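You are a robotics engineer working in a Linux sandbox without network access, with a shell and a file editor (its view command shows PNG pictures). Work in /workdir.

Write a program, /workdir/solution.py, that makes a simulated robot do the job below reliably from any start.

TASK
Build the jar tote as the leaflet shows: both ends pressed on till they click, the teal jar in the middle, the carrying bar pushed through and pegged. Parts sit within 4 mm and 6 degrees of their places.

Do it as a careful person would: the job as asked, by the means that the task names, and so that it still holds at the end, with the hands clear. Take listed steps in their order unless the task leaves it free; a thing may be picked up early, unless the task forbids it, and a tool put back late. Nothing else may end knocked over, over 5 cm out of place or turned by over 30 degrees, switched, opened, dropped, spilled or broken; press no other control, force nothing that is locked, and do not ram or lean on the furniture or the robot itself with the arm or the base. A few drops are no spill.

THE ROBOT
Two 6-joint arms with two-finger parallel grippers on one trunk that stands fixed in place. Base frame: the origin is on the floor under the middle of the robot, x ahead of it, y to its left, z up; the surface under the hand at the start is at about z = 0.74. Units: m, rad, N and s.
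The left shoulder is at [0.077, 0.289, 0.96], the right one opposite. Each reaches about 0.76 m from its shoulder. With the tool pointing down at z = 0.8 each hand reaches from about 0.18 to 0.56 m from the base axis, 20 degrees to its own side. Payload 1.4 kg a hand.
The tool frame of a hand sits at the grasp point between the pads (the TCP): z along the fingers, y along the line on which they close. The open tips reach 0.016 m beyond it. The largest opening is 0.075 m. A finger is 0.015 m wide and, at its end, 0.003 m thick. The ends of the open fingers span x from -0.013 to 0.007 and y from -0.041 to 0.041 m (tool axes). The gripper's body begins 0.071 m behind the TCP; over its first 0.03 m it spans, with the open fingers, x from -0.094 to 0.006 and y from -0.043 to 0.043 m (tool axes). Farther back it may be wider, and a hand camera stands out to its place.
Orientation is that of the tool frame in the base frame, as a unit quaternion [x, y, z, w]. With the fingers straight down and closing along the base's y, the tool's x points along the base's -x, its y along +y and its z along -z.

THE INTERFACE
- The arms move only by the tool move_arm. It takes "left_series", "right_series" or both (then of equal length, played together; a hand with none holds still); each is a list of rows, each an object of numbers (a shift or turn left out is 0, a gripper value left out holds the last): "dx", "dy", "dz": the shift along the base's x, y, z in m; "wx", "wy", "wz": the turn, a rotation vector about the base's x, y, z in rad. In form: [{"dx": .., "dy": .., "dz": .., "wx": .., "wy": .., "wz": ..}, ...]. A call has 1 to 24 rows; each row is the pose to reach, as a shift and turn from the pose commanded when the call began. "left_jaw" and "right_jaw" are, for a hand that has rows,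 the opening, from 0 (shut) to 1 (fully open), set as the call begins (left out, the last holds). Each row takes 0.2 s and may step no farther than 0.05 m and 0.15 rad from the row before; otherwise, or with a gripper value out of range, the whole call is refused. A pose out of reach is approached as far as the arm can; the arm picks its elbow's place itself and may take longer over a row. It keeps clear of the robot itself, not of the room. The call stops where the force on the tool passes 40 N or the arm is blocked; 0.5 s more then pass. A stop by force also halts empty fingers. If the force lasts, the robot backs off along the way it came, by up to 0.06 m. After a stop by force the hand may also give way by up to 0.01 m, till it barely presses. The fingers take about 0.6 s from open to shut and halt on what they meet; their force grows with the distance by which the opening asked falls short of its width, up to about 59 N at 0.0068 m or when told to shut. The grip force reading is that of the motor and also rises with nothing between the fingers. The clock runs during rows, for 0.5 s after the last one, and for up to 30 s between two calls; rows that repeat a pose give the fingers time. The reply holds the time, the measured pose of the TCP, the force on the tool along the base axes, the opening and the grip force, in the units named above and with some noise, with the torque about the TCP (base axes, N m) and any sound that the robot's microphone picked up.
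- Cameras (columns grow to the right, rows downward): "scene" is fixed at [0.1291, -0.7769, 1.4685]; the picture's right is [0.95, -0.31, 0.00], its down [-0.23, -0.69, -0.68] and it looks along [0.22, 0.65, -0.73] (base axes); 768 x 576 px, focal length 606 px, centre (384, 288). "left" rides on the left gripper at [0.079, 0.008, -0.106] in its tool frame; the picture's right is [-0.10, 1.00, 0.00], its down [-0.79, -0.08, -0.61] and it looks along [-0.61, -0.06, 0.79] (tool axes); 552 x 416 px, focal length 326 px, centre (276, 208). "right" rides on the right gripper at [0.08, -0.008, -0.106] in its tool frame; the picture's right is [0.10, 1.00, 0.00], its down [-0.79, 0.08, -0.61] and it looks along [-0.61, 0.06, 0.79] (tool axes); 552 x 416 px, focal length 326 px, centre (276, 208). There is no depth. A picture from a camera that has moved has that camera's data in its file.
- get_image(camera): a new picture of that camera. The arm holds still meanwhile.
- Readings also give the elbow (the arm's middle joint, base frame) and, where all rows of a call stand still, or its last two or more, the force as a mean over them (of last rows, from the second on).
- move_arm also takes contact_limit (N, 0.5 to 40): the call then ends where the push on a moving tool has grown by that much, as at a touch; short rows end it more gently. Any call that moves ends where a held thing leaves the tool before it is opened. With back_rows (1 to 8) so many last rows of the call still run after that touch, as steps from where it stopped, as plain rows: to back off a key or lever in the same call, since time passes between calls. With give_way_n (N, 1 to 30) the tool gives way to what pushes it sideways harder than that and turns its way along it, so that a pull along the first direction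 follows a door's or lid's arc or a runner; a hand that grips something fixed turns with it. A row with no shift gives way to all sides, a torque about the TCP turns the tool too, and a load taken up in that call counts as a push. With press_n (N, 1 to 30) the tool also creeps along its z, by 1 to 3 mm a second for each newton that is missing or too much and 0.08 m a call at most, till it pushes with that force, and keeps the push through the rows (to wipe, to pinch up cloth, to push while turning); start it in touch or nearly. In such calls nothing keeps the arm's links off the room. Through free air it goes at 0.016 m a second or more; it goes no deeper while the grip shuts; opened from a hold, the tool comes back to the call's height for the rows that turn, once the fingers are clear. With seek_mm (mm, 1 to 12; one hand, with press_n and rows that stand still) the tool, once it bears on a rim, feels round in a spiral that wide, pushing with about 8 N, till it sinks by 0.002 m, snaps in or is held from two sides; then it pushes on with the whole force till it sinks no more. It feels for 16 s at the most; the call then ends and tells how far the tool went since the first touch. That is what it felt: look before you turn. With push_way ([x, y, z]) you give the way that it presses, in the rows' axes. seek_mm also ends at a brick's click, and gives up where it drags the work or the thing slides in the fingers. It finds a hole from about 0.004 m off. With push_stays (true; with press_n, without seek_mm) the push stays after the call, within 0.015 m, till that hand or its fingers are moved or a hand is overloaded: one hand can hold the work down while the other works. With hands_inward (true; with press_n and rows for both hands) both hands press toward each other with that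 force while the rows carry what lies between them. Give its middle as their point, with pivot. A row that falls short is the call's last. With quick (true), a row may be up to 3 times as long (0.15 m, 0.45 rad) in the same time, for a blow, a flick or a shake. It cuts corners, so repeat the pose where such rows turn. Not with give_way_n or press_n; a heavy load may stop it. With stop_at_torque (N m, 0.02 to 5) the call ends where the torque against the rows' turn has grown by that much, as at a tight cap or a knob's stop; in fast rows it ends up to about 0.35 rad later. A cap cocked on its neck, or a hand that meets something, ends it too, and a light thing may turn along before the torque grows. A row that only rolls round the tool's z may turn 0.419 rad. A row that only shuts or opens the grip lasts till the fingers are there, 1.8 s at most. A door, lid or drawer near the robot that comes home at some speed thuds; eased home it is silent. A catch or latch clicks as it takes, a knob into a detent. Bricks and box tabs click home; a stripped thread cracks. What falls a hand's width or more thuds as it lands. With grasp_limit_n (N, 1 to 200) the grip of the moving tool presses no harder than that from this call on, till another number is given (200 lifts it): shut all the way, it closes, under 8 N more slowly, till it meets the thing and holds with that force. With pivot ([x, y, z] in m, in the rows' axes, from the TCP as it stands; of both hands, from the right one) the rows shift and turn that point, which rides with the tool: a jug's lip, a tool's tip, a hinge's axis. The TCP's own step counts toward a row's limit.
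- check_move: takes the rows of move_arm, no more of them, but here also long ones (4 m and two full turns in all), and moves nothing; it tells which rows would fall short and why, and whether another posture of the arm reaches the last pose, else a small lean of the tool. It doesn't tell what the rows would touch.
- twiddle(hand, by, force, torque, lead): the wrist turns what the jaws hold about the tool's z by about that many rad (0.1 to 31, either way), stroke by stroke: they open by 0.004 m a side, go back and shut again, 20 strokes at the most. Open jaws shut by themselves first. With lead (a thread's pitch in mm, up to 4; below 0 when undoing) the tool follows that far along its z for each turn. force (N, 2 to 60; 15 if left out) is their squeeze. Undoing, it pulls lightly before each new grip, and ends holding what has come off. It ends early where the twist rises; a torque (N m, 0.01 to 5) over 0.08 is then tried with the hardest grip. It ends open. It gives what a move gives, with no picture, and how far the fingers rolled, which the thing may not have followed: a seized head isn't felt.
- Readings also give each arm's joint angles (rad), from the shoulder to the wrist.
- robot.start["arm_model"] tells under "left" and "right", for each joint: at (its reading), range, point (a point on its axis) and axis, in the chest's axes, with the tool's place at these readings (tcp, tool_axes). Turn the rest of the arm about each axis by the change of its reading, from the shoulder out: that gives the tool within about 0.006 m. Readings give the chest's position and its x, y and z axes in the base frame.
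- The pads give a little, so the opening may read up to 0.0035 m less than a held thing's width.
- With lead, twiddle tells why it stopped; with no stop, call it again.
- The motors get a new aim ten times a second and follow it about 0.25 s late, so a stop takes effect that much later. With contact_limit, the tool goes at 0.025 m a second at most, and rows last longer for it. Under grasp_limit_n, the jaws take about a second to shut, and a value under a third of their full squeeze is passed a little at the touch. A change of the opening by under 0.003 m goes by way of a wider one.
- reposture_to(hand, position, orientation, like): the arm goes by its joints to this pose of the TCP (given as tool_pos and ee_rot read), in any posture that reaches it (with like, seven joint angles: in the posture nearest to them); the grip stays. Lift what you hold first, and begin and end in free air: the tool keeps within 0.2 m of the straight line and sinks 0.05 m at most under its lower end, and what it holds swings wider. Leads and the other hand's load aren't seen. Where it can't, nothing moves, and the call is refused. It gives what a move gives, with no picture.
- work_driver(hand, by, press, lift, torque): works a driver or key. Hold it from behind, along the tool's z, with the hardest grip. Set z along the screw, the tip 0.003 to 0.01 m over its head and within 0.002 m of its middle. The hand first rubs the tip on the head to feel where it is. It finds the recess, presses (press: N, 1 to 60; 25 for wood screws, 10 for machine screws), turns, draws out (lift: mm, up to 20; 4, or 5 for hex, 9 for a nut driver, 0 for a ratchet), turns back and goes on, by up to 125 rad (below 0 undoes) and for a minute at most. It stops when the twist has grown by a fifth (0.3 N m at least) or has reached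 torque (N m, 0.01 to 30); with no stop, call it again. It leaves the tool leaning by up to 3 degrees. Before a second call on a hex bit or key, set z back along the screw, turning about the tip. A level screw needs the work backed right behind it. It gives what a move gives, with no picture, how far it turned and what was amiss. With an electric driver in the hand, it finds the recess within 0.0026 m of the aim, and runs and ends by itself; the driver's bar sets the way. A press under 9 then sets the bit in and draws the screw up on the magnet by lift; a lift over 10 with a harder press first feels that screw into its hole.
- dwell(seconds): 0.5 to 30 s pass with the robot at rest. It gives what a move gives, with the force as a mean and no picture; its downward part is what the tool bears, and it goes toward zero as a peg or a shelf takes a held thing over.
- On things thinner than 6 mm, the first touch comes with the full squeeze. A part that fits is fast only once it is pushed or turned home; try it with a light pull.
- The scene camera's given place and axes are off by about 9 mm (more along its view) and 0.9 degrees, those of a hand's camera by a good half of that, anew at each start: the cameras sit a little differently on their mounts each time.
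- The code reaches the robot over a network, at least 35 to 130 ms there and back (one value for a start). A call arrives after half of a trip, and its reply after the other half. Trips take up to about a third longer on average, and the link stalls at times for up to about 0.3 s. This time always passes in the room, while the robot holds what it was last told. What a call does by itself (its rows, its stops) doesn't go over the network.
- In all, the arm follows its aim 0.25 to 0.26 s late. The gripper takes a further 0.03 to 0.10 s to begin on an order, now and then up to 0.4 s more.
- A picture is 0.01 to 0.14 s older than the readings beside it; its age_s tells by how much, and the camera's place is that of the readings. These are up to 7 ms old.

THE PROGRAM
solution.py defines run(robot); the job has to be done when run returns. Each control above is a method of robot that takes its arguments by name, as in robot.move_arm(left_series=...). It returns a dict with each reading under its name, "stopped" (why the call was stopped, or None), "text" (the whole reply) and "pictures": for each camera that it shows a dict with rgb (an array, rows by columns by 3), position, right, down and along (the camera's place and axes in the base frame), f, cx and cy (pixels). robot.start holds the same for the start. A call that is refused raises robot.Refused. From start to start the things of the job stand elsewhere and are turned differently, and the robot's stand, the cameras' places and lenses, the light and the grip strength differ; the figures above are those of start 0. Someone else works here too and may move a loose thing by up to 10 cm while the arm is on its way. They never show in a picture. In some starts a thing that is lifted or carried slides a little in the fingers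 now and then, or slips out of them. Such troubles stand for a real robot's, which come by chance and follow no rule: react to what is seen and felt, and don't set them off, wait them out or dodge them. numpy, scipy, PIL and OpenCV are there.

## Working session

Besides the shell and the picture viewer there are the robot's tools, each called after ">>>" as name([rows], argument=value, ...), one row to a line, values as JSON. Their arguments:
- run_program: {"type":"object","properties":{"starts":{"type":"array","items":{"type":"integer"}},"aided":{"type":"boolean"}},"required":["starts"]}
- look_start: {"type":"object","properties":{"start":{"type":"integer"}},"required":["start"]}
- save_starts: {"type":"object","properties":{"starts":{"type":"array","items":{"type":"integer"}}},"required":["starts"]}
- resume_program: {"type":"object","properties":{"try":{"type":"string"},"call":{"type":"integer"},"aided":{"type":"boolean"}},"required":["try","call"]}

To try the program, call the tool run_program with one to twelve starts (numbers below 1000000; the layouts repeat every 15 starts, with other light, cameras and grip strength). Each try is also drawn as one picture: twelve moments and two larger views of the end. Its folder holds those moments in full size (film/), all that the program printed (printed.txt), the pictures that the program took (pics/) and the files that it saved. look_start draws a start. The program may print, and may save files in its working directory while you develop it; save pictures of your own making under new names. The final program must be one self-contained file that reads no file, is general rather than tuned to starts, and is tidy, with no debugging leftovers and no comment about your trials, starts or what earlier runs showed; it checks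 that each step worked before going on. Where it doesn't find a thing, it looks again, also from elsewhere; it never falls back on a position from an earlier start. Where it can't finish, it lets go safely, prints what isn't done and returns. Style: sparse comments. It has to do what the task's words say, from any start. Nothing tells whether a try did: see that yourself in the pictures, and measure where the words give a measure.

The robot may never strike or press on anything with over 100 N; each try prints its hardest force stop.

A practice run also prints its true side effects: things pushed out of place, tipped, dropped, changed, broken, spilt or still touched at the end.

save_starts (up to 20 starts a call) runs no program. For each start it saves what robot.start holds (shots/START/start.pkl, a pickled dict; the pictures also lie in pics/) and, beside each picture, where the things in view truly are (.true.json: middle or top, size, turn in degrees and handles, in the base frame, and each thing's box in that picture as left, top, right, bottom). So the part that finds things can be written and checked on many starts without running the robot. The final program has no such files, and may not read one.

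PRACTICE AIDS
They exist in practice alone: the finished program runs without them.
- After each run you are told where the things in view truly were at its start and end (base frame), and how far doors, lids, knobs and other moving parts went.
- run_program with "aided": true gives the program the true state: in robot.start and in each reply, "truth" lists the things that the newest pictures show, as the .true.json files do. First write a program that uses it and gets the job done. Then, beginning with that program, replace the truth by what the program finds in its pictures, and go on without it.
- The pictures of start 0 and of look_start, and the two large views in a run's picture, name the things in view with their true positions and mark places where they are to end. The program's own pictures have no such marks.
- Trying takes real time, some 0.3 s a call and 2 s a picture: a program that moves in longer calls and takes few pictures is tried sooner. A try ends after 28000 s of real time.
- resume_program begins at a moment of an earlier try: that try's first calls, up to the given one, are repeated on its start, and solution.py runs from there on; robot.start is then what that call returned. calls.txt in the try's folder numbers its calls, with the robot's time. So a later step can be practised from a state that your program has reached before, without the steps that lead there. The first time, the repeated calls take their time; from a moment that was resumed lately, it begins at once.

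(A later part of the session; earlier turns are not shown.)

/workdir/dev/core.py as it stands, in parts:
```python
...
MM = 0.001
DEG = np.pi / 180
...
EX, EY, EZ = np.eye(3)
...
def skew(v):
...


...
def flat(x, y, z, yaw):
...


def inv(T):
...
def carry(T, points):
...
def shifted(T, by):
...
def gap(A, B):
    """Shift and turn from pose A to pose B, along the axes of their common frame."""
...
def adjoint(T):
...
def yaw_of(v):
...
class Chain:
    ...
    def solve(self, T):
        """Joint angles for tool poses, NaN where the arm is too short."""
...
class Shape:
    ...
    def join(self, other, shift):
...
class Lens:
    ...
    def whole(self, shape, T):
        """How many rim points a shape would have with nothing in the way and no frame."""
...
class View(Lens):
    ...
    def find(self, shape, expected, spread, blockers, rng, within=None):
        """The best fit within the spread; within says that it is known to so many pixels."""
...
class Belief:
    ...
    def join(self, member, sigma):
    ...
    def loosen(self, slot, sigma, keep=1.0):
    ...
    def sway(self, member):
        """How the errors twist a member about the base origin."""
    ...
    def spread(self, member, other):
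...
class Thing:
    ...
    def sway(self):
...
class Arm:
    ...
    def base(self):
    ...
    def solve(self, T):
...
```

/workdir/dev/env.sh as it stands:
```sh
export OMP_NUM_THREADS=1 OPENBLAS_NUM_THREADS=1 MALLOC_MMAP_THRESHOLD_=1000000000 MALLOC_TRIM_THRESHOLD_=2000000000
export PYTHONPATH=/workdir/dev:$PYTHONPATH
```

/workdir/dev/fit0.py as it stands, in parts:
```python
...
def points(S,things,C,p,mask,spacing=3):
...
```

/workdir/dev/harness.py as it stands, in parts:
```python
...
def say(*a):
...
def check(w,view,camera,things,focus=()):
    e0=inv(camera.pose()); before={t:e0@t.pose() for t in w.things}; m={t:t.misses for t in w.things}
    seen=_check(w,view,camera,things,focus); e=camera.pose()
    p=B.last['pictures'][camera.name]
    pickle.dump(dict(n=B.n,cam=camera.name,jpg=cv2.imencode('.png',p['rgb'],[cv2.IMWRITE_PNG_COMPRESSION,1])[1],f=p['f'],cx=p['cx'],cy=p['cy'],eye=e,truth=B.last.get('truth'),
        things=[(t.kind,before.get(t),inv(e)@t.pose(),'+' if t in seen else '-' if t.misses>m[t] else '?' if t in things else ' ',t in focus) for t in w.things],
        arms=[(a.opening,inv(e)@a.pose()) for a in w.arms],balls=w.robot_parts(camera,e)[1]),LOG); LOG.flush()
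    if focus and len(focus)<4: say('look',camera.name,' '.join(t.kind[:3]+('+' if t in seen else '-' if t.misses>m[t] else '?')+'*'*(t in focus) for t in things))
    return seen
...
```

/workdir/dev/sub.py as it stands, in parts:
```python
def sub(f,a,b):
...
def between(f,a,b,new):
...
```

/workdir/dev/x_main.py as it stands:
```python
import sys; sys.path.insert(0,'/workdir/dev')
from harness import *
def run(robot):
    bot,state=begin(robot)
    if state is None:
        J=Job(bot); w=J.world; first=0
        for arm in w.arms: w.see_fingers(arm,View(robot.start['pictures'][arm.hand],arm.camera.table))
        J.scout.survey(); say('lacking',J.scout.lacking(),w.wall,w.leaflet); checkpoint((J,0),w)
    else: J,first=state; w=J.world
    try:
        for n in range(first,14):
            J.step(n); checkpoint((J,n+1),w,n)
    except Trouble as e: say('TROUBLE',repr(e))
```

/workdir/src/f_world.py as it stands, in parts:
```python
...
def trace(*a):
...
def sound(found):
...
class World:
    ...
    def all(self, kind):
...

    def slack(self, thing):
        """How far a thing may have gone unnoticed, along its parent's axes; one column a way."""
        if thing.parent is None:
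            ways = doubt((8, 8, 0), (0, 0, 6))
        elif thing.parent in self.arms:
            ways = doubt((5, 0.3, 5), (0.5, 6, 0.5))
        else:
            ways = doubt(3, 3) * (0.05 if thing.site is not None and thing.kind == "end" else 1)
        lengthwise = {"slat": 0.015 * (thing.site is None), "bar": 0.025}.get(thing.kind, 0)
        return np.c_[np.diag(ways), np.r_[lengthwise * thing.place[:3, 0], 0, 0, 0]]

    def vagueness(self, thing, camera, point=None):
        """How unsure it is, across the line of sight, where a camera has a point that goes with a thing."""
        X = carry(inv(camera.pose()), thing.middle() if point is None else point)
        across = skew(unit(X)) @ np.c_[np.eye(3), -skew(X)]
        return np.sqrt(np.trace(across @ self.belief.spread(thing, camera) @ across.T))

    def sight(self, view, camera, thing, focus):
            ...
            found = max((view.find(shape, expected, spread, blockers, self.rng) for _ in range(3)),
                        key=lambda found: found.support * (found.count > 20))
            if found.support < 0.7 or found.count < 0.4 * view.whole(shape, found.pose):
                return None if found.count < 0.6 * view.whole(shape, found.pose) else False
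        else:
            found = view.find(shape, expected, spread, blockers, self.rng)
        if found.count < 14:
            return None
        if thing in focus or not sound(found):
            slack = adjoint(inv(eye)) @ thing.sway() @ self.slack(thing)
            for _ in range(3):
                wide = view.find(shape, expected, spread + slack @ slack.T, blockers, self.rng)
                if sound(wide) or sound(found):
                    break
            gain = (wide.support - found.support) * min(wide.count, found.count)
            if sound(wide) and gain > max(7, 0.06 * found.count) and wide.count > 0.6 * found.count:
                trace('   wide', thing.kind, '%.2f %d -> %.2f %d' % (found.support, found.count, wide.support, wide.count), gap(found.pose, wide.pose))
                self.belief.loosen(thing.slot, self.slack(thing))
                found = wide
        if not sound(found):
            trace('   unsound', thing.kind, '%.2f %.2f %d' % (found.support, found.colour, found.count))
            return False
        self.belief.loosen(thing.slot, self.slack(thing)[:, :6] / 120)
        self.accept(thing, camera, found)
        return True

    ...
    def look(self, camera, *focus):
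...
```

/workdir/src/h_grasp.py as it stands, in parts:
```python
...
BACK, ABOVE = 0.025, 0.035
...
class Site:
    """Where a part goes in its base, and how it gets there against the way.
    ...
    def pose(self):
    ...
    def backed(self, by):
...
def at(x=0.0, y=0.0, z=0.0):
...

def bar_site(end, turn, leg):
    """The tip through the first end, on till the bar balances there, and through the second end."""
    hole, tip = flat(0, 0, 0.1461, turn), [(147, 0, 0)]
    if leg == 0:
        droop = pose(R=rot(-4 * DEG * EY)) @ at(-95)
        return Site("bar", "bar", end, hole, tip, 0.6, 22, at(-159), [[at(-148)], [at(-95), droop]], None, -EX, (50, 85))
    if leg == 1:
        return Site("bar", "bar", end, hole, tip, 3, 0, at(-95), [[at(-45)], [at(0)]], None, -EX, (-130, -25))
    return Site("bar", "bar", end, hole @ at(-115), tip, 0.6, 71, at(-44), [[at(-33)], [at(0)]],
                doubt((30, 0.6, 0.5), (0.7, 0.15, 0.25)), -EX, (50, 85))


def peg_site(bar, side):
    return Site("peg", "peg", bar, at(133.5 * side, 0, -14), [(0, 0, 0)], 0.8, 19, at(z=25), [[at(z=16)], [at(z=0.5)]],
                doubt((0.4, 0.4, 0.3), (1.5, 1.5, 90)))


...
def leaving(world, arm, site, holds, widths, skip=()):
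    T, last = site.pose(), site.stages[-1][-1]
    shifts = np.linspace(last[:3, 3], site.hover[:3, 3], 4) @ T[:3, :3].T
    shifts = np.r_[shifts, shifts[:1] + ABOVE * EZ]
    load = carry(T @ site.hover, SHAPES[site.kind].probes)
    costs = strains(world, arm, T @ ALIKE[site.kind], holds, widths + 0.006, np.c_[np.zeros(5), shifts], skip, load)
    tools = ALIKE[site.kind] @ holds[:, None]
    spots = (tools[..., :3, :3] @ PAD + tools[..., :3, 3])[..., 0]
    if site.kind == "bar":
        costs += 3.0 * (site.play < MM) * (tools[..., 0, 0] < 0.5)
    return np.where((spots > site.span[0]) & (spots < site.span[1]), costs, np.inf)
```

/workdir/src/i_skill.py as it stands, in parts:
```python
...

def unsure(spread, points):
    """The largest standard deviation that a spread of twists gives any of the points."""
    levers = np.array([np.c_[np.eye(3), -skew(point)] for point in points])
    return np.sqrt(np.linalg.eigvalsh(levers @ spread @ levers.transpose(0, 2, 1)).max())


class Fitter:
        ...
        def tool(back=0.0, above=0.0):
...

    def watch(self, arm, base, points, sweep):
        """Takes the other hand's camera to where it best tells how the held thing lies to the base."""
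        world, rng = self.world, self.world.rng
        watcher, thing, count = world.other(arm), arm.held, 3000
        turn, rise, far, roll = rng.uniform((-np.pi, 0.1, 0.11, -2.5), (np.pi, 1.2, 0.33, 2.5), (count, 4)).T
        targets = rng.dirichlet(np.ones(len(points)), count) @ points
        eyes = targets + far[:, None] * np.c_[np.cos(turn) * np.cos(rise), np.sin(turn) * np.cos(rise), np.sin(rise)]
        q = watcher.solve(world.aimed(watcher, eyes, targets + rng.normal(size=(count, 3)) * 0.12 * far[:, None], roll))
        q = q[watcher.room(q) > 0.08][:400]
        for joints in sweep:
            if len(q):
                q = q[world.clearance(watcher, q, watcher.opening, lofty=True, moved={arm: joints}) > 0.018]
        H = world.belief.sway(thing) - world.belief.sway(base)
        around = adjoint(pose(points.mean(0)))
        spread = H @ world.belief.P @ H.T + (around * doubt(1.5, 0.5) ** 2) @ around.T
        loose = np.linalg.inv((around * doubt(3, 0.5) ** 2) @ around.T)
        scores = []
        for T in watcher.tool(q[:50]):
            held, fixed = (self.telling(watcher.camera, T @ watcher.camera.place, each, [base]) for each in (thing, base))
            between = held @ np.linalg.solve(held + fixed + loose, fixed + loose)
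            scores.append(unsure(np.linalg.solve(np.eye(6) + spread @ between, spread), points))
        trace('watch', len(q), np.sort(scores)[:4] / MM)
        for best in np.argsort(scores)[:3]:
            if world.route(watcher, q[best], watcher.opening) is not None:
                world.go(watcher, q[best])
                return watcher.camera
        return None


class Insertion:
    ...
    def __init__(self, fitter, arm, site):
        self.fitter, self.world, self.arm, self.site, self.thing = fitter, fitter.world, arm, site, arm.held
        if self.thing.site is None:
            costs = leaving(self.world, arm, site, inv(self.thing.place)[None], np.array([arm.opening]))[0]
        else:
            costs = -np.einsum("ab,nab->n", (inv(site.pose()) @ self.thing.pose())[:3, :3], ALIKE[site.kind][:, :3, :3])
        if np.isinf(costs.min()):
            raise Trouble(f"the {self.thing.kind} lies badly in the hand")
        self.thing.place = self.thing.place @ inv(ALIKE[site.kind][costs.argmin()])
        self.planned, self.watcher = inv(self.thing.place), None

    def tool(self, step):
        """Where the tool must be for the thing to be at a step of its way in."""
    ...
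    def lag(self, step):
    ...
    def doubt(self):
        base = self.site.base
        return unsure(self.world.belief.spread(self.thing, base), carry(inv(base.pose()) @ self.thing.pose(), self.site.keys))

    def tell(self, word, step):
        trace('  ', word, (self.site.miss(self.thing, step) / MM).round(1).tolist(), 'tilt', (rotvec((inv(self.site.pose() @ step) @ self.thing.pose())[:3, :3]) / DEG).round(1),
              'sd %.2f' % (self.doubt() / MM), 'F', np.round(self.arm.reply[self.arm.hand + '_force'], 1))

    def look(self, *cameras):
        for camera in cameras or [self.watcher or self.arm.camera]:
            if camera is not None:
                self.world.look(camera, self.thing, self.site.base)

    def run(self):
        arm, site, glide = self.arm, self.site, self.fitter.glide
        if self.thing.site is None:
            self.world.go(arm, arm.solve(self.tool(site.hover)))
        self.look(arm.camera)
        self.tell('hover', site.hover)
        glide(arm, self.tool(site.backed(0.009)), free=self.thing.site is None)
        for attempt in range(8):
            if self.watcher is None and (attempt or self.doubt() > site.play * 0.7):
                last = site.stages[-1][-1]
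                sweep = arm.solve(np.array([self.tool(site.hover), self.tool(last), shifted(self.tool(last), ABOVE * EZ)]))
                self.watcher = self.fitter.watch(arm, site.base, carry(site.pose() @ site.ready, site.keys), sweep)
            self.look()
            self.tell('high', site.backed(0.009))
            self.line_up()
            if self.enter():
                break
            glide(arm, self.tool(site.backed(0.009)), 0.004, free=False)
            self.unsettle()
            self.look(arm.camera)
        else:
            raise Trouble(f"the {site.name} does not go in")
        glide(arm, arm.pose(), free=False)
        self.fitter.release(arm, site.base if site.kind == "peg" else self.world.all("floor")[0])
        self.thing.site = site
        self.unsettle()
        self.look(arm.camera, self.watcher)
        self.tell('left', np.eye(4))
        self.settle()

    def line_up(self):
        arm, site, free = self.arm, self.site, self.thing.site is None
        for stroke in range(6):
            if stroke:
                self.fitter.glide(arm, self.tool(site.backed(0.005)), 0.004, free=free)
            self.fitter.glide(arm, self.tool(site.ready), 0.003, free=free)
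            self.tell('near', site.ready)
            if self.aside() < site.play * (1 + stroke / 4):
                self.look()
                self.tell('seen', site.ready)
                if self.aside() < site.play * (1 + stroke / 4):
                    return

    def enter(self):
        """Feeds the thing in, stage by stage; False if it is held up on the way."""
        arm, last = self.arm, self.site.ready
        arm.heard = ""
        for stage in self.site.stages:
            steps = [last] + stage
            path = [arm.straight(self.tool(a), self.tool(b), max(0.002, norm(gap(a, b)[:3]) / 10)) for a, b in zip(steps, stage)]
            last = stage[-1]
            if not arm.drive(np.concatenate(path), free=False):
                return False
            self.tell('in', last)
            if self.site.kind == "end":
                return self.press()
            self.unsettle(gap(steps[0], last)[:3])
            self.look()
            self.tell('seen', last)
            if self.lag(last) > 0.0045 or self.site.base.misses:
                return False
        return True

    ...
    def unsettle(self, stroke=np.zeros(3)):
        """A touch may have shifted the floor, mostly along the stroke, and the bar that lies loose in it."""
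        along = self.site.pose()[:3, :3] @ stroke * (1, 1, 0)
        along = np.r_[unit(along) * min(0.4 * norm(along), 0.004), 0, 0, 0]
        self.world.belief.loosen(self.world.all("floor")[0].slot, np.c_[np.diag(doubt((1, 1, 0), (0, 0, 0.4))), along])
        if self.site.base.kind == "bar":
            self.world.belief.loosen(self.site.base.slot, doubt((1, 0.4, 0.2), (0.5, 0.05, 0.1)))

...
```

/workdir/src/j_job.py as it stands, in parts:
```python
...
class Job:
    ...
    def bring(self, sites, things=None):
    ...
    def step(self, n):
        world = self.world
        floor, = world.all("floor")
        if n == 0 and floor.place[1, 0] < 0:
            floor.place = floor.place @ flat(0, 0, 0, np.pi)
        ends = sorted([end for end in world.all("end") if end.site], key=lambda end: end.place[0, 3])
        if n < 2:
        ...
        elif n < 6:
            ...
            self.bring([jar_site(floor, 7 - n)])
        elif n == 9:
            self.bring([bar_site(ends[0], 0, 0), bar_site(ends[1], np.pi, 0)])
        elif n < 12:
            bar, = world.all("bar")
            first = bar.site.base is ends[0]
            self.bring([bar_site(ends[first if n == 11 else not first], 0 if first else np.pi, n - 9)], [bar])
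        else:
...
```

```bash
cd /workdir/dev; . env.sh; cut -c1-150 ../runs/021_start0/printed.txt | sed 's/ \+/ /g' | head -62; python looks.py 021_start0 420
```

```text
[306 t583 c2] plan bar 1.382 right [-60. 0. 2.] [ 0. 0. -1.] tip 0
[309 t593 c3] look right flo+ sla? bar+* sla? sla? end?
[309 t593 c3] confirm [-0.9 0.8 -0.3 -0.1 -0. -0.1]
[311 t596 c3] look right flo+ sla? bar+* sla? sla? end?
[311 t596 c3] confirm [-0.4 -0.4 -0.3 -0. -0.1 0.1]
[312 t598 c3] at grasp [-0.7 0.4 -1. -0.1 0.3 0.1]
[313 t600 c3] width 0.0151
[315 t603 c3] look right flo+ sla? sla? bar+* sla? sla? jar? end?
[315 t603 c3] confirm [ 0.4 -0.5 0.3 -0. 0.3 0.5]
[315 t603 c3] hold [-0.2 -0.5 -1. -0. 0.1 0.5]
[318 t610 c4] look right flo? sla? sla? bar+* sla? sla? jar? end?* tea?
[318 t610 c4] hover [[0.9, -2.8, 1.2]] tilt [-0.3 0.3 0.3] sd 1.36 F [-3.5 -0.3 -1.6]
[319 t612 c4] watch 122 [1.33 1.45 1.45 1.49]
[322 t619 c5] look left flo+ sla? sla? bar+* sla? sla? jar? end+* tea?
[322 t619 c5] high [[0.3, 0.7, 0.9]] tilt [-1. -0.1 -0.1] sd 0.89 F [ 1.9 -0.9 -0.2]
[323 t621 c5] near [[0.1, -0.4, -0.8]] tilt [0.2 0.1 0.1] sd 0.91 F [-1.9 -0.2 -1.4]
[325 t624 c5] near [[1.3, 0.2, 1.5]] tilt [0.1 0.1 0.2] sd 0.92 F [-2.2 -1.2 -0.4]
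[327 t626 c5] near [[-0.0, -0.4, 0.6]] tilt [ 0.3 -0.2 0.1] sd 0.94 F [-2.5 -0.2 -0.9]
[328 t626 c5] look left flo+ sla? sla? bar+* sla? sla? jar? end+* tea?
[328 t626 c5] seen [[-0.9, -0.8, -0.2]] tilt [ 0.2 -0. 0. ] sd 0.88 F [-2.5 -0.2 -0.9]
[329 t629 c5] in [[-1.5, -1.7, -0.4]] tilt [-0.3 -0. 0. ] sd 0.90 F [-1.8 -1. -0.4]
[330 t629 c5] look left flo+ sla? sla? bar+* sla? sla? jar? end+* tea?
[330 t629 c5] seen [[-2.1, -1.5, -0.9]] tilt [-0.3 0.1 -0.1] sd 0.86 F [-1.8 -1. -0.4]
[332 t636 c5] in [[-1.9, 0.2, 0.4]] tilt [-0.4 0.1 -0.2] sd 0.97 F [ 3.3 0.7 -0.2]
[333 t636 c6] look left flo+ sla? sla? bar+* sla? sla? jar? end+* tea?
[333 t636 c6] seen [[-0.8, 0.2, 0.3]] tilt [-0.4 0.2 0.3] sd 0.76 F [ 3.3 0.7 -0.2]
[337 t642 c6] wide end 0.46 160 -> 0.53 152 [-0.3 0.5 0.9 -0.8 -0.2 -0.1]
[337 t642 c6] wide floor 0.46 171 -> 0.68 149 [ 0.6 -6.7 -4.9 0.1 0.1 -0.2]
[337 t642 c6] wide bar 0.55 143 -> 0.66 142 [ 2. -22.1 -11.4 3. -0.3 0.3]
[337 t642 c6] look right flo+ sla? sla? bar+* sla? sla? jar? end+* tea?
[338 t642 c6] unsound end 0.24 0.80 109
[338 t642 c7] look left flo+ sla? sla? bar?* sla? sla? jar? end-* tea?
[338 t642 c7] left [[-72.1, -0.1, 9.7]] tilt [-0.5 -8. -0.1] sd 22.97 F [-0.9 0.4 -1.6]
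[338 t642 c7] == checkpoint 9
[338 t642 c7] plan bar 0 right [-120. 0. 2.] [ 0. 0. -1.] tip 0
[344 t660 c7] look right flo+ sla? sla? bar+* sla? sla? end?
[344 t660 c7] confirm [-54.6 0.5 3.9 1.9 -4.4 -0.1]
[346 t663 c7] look right flo+ sla? sla? bar+* sla? sla? jar? end?
[346 t663 c7] confirm [ 1. 0.8 -0.9 -0.3 0.5 0. ]
[349 t667 c7] at grasp [ 0.5 -0.7 -0.8 -0.2 0.2 -0. ]
[350 t669 c7] width 0.0149
[351 t669 c7] wide bar 0.61 62 -> 0.77 97 [ 1.9 -16.1 -12.5 -1. -0.3 -0.3]
[351 t669 c8] look right flo+ sla? sla? bar+* sla? sla? jar? end?
[351 t669 c8] confirm [19.7 0.7 -0.6 0.4 -1. -0.5]
[351 t669 c8] hold [18.6 0.7 -1.8 0.4 -1.5 -0.5]
[352 t669 c8] look right flo+ sla? sla? bar+* sla? sla? jar? end+* tea?
[352 t669 c8] hover [[54.4, 1.0, 21.1]] tilt [ -2.2 -12.7 0.5] sd 7.88 F [-2.5 -0.4 -0.6]
[353 t672 c8] watch 238 [0.83 1.05 1.08 1.21]
[356 t678 c8] unsound bar 0.38 0.21 110
[356 t678 c9] unsound end 0.10 0.48 89
[356 t678 c9] look left flo+ sla? sla? bar-* sla? sla? jar? end-* tea?
[356 t678 c9] high [[-1.9, 0.4, -1.3]] tilt [-0.1 0.5 -0.2] sd 7.92 F [-1.1 0.7 -3.6]
[357 t681 c9] near [[1.3, 0.3, -0.7]] tilt [ 0.4 -0. 0.1] sd 7.92 F [ 0.3 0.1 -2. ]
[358 t681 c9] unsound bar 0.45 0.19 145
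[358 t681 c10] unsound end 0.16 0.62 90
[358 t681 c10] wide floor 0.00 58 -> 1.03 54 [-0.1 -0. -3.5 0. -0.1 -0. ]
[358 t681 c10] look left flo+ sla? sla? bar-* sla? sla? jar? end-* tea?
[358 t681 c10] seen [[1.3, -3.3, -0.7]] tilt [ 0.4 -0. 0.2] sd 8.09 F [ 0.3 0.1 -2. ]
[360 t685 c10] near [[0.1, -2.1, -0.3]] tilt [ 0.2 -0.1 -0.3] sd 8.09 F [-2.6 -0.5 -1.6]
[361 t685 c10] unsound bar 0.59 0.30 141
[361 t685 c10] wide floor 0.28 51 -> 0.98 50 [-0.2 -0. -1.9 -0.4 0.5 0. ]
[361 t685 c10] look left flo+ sla? sla? bar-* sla? sla? jar? end+* tea?
```

View /workdir/dev/m1.png

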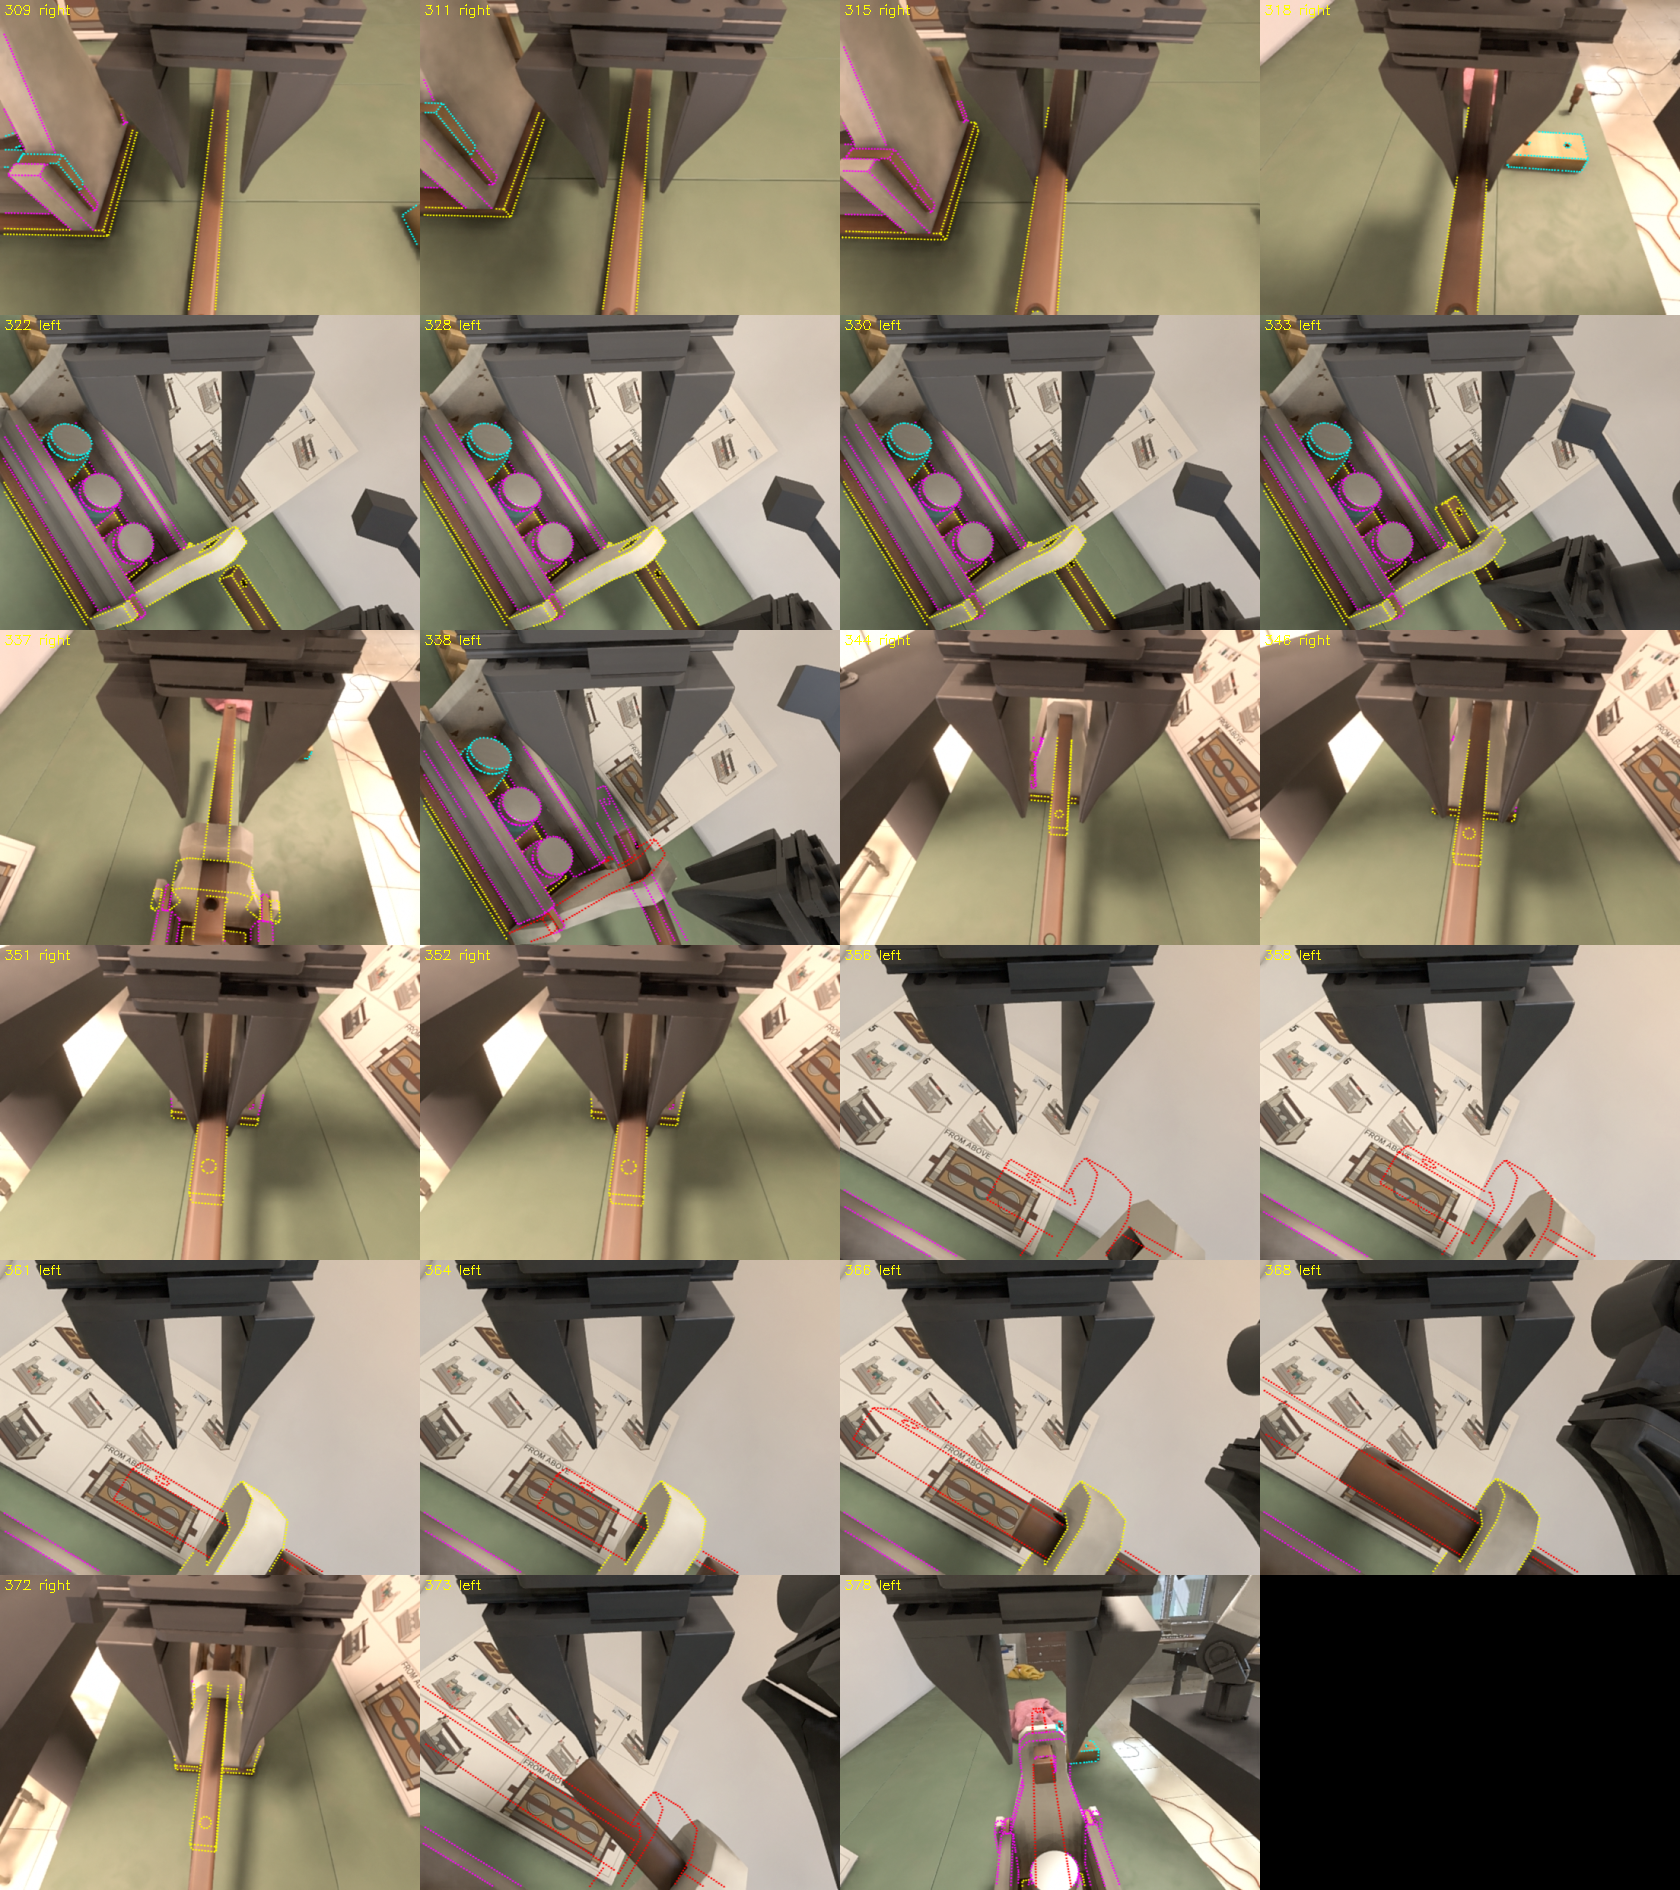

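```bash
cd /workdir/dev; . env.sh; cat > /tmp/e6.py <<'E'
from sub import *
between('h_grasp.py','def bar_site(','def peg_site(','''def bar_site(floor, turn, leg):
    """Through the first end till the bar balances in it, and then on through the second end.

    That one rocks back at a touch, and drops over the tip when the circling bar finds its hole.
    """
    def circling(x, first, last, count):
        return [at(x, r * np.cos(1.1 * i), r * np.sin(1.1 * i)) for i, r in enumerate(np.linspace(first, last, count))] + [at(x)]

    place, tip = flat(0, 0, 0.1581, turn), [(147, 0, 0)]
    if leg == 0:
        return Site("bar", "bar", floor, place, tip, 0.6, 22, at(-274), [[at(-263)], [at(-200)], [at(-115)]], None, -EX, (-80, -20))
    stages = [[at(-33)] + circling(-33, 0.5, 2.2, 14), [at(-10)] + circling(-10, 1.2, 1.2, 6) + circling(0, 1.2, 1, 9)]
    return Site("bar", "bar", floor, place, tip, 1, 71, at(-44), stages, doubt((30, 0.6, 0.5), (0.7, 0.15, 0.25)), -EX, (50, 95))


''')
sub('h_grasp.py','''        costs += 3.0 * (site.play < MM) * (tools[..., 0, 0] < 0.5)''','''        costs += 1.5 * (tools[..., 0, 0] < 0.5) + (site.span[1] - spots) / 0.05''')
between('f_world.py','    def slack(','    def vagueness(','''    def slack(self, thing):
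        """How far a thing may have gone unnoticed, along its parent's axes; one column a way."""
        if thing.parent is None:
            ways = doubt((8, 8, 0), (0, 0, 6))
        elif thing.parent in self.arms:
            ways = doubt((5, 0.3, 5), (0.5, 6, 0.5))
        elif thing.kind == "end":
            return np.array([[0.0855, 0, 0, 0, 1, 0]]).T * 3 * DEG
        else:
            ways = doubt(3, 3)
        lengthwise = {"slat": 0.015, "bar": 0.025}.get(thing.kind, 0) * (1 if thing.site is None else 0.2)
        return np.c_[np.diag(ways), np.r_[lengthwise * thing.place[:3, 0], 0, 0, 0]]

''')
between('f_world.py','''        if thing in focus or not sound(found):''','''        self.belief.loosen(thing.slot, self.slack(thing)[:, :6] / 120)''','''        plain = found.count > min(100, 0.3 * view.whole(shape, found.pose))
        if plain and (thing in focus or found.support < 0.7):
            slack = adjoint(inv(eye)) @ thing.sway() @ self.slack(thing)
            for _ in range(1 if sound(found) else 3):
                wide = view.find(shape, expected, spread + slack @ slack.T, blockers, self.rng)
                gain = (wide.support - found.support) * min(wide.count, found.count)
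                if sound(wide) and wide.support > 0.68 and gain > max(7, 0.06 * found.count) and wide.count > 0.6 * found.count:
                    trace('   wide', thing.kind, '%.2f %d -> %.2f %d' % (found.support, found.count, wide.support, wide.count), gap(found.pose, wide.pose))
                    self.belief.loosen(thing.slot, self.slack(thing))
                    found = wide
                    break
        thing.score = found[3:]
        if not sound(found):
            return False if plain else None
''')
sub('i_skill.py','''def unsure(spread, points):
    """The largest standard deviation that a spread of twists gives any of the points."""
    levers = np.array([np.c_[np.eye(3), -skew(point)] for point in points])''','''def unsure(spread, points, way):
    """The largest standard deviation that a spread of twists gives any of the points; along the way it counts less."""
    levers = (np.eye(3) - 0.7 * np.outer(way, way)) @ np.array([np.c_[np.eye(3), -skew(point)] for point in points])''')
sub('i_skill.py','def watch(self, arm, base, points, sweep):','def watch(self, arm, base, points, way, sweep):')
sub('i_skill.py','doubt(1.5, 0.5) ** 2) @ around.T','doubt(0.6, 0.2) ** 2) @ around.T')
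sub('i_skill.py','each, [base]) for each','each, ()) for each')
sub('i_skill.py','spread @ between, spread), points))','spread @ between, spread), points, way))')
sub('i_skill.py','''        return unsure(self.world.belief.spread(self.thing, base), carry(inv(base.pose()) @ self.thing.pose(), self.site.keys))
''','''        keys = carry(inv(base.pose()) @ self.thing.pose(), self.site.keys)
        return unsure(self.world.belief.spread(self.thing, base), keys, self.site.place[:3, :3] @ self.site.way)

    def rocked(self):
        """How far, at its hole, an end leans at the most."""
        return max((0.146 * abs(end.place[0, 2]) for end in self.gates), default=0)
''')
sub('i_skill.py','''        self.planned, self.watcher = inv(self.thing.place), None
''','''        self.planned, self.watcher = inv(self.thing.place), None
        self.gates = self.world.all("end") if site.kind == "bar" else []
''')
sub('i_skill.py','self.world.look(camera, self.thing, self.site.base)','self.world.look(camera, self.thing, self.site.base, *self.gates)')
sub('i_skill.py',"""'sd %.2f' % (self.doubt() / MM),""","""'sd %.2f' % (self.doubt() / MM), [round(e.place[0, 2] * 146, 1) for e in self.gates] or '',""")
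between('i_skill.py','''            if self.watcher is None and (attempt''','''            self.tell('high',''','''            self.look()
            self.post_watcher(attempt)
''')
sub('i_skill.py','''    def line_up(self):''','''    def post_watcher(self, failures):
        """While it is unsure how the thing lies to its site, the other hand looks from new sides."""
        site, last = self.site, self.site.stages[-1][-1]
        for views in range(3):
            if self.doubt() > 0.85 * site.play * (1 + views / 5) or (failures % 2 and not views):
                sweep = [self.tool(site.hover), self.tool(last), shifted(self.tool(last), ABOVE * EZ)]
                self.watcher = self.fitter.watch(self.arm, site.base, carry(site.pose() @ site.ready, site.keys),
                                                 site.pose()[:3, :3] @ site.way, self.arm.solve(np.array(sweep))) or self.watcher
                self.look()
                self.tell('view', site.backed(0.009))

    def line_up(self):''')
sub('i_skill.py','''if self.lag(last) > 0.0045 or self.site.base.misses:''','''if self.lag(last) > 0.0045 or self.rocked() > 0.004 or self.site.base.misses:''')
sub('i_skill.py','''        if self.site.base.kind == "bar":
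            self.world.belief.loosen(self.site.base.slot''','''        for end in self.gates:
            self.world.belief.loosen(end.slot, self.world.slack(end) / 4)
        if self.site.base.kind == "bar":
            self.world.belief.loosen(self.site.base.slot''')
between('j_job.py','''        elif n == 9:''','''        else:
            bar, = world.all("bar")
            self.bring([peg''','''        elif n == 9:
            self.bring([bar_site(floor, turn, 0) for turn in (0, np.pi)])
        elif n == 10:
            bar, = world.all("bar")
            self.bring([bar_site(floor, yaw_of(bar.site.place[:3, 0]), 1)], [bar])
''')
sub('j_job.py','n - 12','n - 11')
sub('/workdir/dev/x_main.py','range(first,14)','range(first,13)')
sub('/workdir/dev/harness.py',"""    if focus and len(focus)<4: say('look',camera.name,' '.join(t.kind[:3]+('+' if t in seen else '-' if t.misses>m[t] else '?')+'*'*(t in focus) for t in things))""",
"""    if focus and len(focus)<5: say('look',camera.name,' '.join(t.kind[:3]+('+' if t in seen else '-' if t.misses>m[t] else '?')+'*'*(t in focus)+('%.2f/%.1f/%d'%t.score if getattr(t,'score',None) else '') for t in things if t in focus or getattr(t,'score',None)))
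    for t in things: t.score=None""")
E
python /tmp/e6.py; python build.py; cp x_main.py ../solution.py; python -c "import core"
```

```text
1949 lines
```

>>> resume_program(try="020_start0", call=306, aided=true)

```text
start 0: the program ran to its end; ended at 865 s after 165 calls; force stops 0; side effects: none; picture: runs/022_start0/film.png
truly, at the start (base frame, m): tote floor middle [0.384, -0.024, 0.751], turned -91.0 degrees; turned peg middle [0.24, -0.507, 0.766], turned 113.0 degrees; turned peg middle [0.31, -0.492, 0.766], turned 152.0 degrees; side slat middle [0.481, -0.038, 0.754], turned -93.0 degrees; side slat middle [0.293, 0.004, 0.754], turned -90.0 degrees; side slat middle [0.237, 0.205, 0.754], turned -94.0 degrees; side slat middle [0.396, 0.268, 0.754], turned 96.0 degrees; painted jar middle [0.447, -0.324, 0.77], turned -41.0 degrees; painted jar middle [0.257, -0.313, 0.77], turned 3.0 degrees; painted jar middle [0.33, -0.315, 0.77], turned -101.0 degrees; carrying bar middle [0.402, -0.235, 0.748], turned -5.0 degrees; tote end middle [0.519, 0.258, 0.833], turned -99.0 degrees; tote end middle [0.508, 0.189, 0.833], turned -99.0 degrees; slotted stand middle [0.513, 0.224, 0.758], turned -99.0 degrees; peg block middle [0.295, -0.405, 0.754], turned -90.0 degrees; leaflet middle [0.713, 0.013, 0.873], turned -87.0 degrees
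truly, at the end (base frame, m): tote floor middle [0.383, -0.023, 0.751], turned -91.0 degrees; turned peg middle [0.387, 0.117, 0.91], turned -170.0 degrees; turned peg middle [0.31, -0.492, 0.766], turned 152.0 degrees; side slat middle [0.34, -0.021, 0.809], turned -91.0 degrees; side slat middle [0.426, -0.023, 0.781], turned -91.0 degrees; side slat middle [0.34, -0.021, 0.781], turned -91.0 degrees; side slat middle [0.426, -0.023, 0.809], turned 89.0 degrees; painted jar middle [0.385, 0.047, 0.782], turned 108.0 degrees; painted jar middle [0.383, -0.023, 0.782], turned -27.0 degrees; painted jar middle [0.382, -0.091, 0.782], turned 75.0 degrees; carrying bar middle [0.383, -0.015, 0.898], turned -91.0 degrees; tote end middle [0.386, 0.092, 0.838], turned -91.0 degrees; tote end middle [0.381, -0.137, 0.839], turned -91.0 degrees; slotted stand middle [0.513, 0.224, 0.758], turned -99.0 degrees; leaflet middle [0.713, 0.013, 0.873], turned -87.0 degrees
   near [[-0.2, 1.4, 0.9]] tilt [ 0.  -0.2 -0.9] sd 0.70  F [0.3 1.4 0.3]
[449 t838 c18]    near [[0.2, -0.1, 1.6]] tilt [ 0.1  0.2 -0.7] sd 0.84  F [4.4 2.5 1.3]
[450 t838 c18] look left flo+0.89/0.8/483 bar+*0.96/0.8/55 peg+*0.86/0.7/61
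[450 t838 c18]    seen [[1.0, -0.1, 1.1]] tilt [-0.1  0.1 -0.6] sd 0.33  F [4.4 2.5 1.3]
[452 t842 c18]    near [[-0.2, 0.5, 1.6]] tilt [-0.  -0.  -0.7] sd 0.66  F [1.8 2.9 0.4]
[453 t842 c18] look left flo+0.88/0.8/506 bar+*0.97/0.8/50 peg+*0.86/0.7/53
[453 t842 c18]    seen [[0.4, 0.6, 1.9]] tilt [-0.1 -0.2 -0.7] sd 0.33  F [1.8 2.9 0.4]
[454 t844 c18]    in [[0.9, -1.3, 4.1]] tilt [-0.2 -0.1 -0.9] sd 0.46  F [0.7 0.1 6.4]
[455 t844 c19] look left flo+0.89/0.8/451 bar+*0.98/0.9/64 peg+*0.83/0.6/50
[455 t844 c19]    seen [[0.3, -0.8, 4.1]] tilt [-0.2 -0.1 -0.6] sd 0.38  F [0.7 0.1 6.4]
[456 t847 c19]    in [[2.4, -0.5, 18.4]] tilt [-0.3 -1.6 -1. ] sd 0.68  F [ 0.7 -2.3  8.9]
[457 t847 c19] look left flo+0.88/0.8/462 bar+*0.99/0.9/56 peg+*0.82/0.7/50
[457 t847 c19]    seen [[-0.2, -1.0, 19.0]] tilt [-0.2 -1.6 -1. ] sd 0.42  F [ 0.7 -2.3  8.9]
[459 t850 c19] look right flo+1.02/0.9/105 bar+*1.04/0.8/14 peg+*0.95/0.6/71
[460 t850 c19] look left flo+0.91/0.8/452 bar+*0.93/0.9/62 peg+*0.84/0.7/58
[460 t850 c19]    high [[1.0, -1.3, -4.2]] tilt [ 0.6  0.3 -0.6] sd 0.33  F [-3.3 -3.4 -1.7]
[461 t853 c19]    near [[-0.2, -0.3, 0.8]] tilt [ 0.1  0.1 -0.6] sd 0.60  F [4.1 2.4 0.2]
[462 t853 c19] look left flo+0.90/0.8/482 bar+*0.92/0.9/58 peg+*0.85/0.7/59
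[462 t853 c19]    seen [[0.1, -0.6, 0.1]] tilt [ 0.3  0.1 -0.5] sd 0.38  F [4.1 2.4 0.2]
[463 t856 c19]    in [[0.4, -0.0, 2.3]] tilt [-0.5 -0.1 -0.7] sd 0.65  F [2.4 1.8 3.6]
[464 t856 c20] look left flo+0.90/0.8/487 bar+*0.96/0.9/59 peg+*0.90/0.7/45
[464 t856 c20]    seen [[-0.6, -0.0, 2.8]] tilt [-1.  -0.1 -0.7] sd 0.43  F [2.4 1.8 3.6]
[465 t859 c20]    in [[0.1, 1.3, -1.2]] tilt [ 0.4  0.1 -0.9] sd 0.66  F [0.7 0.  4. ]
[466 t859 c20] look left flo+0.91/0.8/420 bar+*1.01/0.9/45 peg+*0.85/0.6/21
[466 t859 c20]    seen [[-1.0, -0.8, -1.2]] tilt [-0.2  0.1 -1.2] sd 0.56  F [0.7 0.  4. ]
[470 t864 c20] look right flo+0.99/0.9/101 bar?* peg+*1.01/0.8/43
[471 t864 c20] look left flo+0.88/0.7/473 bar+*0.99/0.9/71 peg+*0.94/0.9/48
[471 t864 c20]    left [[-2.4, -1.1, -0.4]] tilt [-0.6  2.2 -1.3] sd 0.58  F [-3.2 -2.5  0.1]
[471 t864 c20] == checkpoint 11
[471 t864 c21] plan peg inf left [ 0.  0. 45.] [0.77 0.   0.64] tip 0
[471 t864 c21] TROUBLE Trouble('no hand can bring the peg')
```

```bash
cd /workdir; ls; ls dev dev/src runs | head -120; wc -l dev/src/*.py
```

```text
dev
pics
runs
shots
solution.py
src
start0
dev:
G.json
__pycache__
a_small.py
ba.py
ba2.py
base0.py
build.py
cache
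cal.py
cal0.pkl
cal13.pkl
col.pkl
col.py
col2.py
core.py
drv.py
dv.py
env.sh
explib.py
feas.py
feas2.py
feas3.py
fing.py
fing2.py
fit0.pkl
fit0.py
fit1.pkl
fr.py
fr2.py
fr3.py
harness.py
kin0.py
looks.py
m1.png
m2.png
mont.py
o0.txt
o13.txt
plot.py
rec.py
refit.py
resume.txt
setg.py
shape0.py
show.py
startcams.pkl
stiff.py
sub.py
t1.py
t10.py
t11.py
t12.py
t13.py
t14.py
t15.py
t2.py
t3.py
t4.py
t5.py
t6.py
t7.py
t8.py
t9.py
tri.py
truth.py
x_end.py
x_main.py
x_press.py
x_small.py
x_stroke.py
x_survey.py
zoom.py

runs:
002_start1
003_start0
004_start0
005_start0
005_start13
006_start0
006_start12
006_start28
006_start7
007_start0
007_start7
008_start2
009_start0
009_start5
010_start5
011_start0
012_start1
012_start10
012_start11
012_start12
012_start2
012_start3
012_start4
012_start5
012_start6
012_start7
012_start8
012_start9
013_start13
013_start14
014_start2
015_start0
016_start0
017_start0
018_start0
019_start0
020_start0
021_start0
022_start0ls: cannot access 'dev/src': No such file or directory
wc: 'dev/src/*.py': No such file or directory
```

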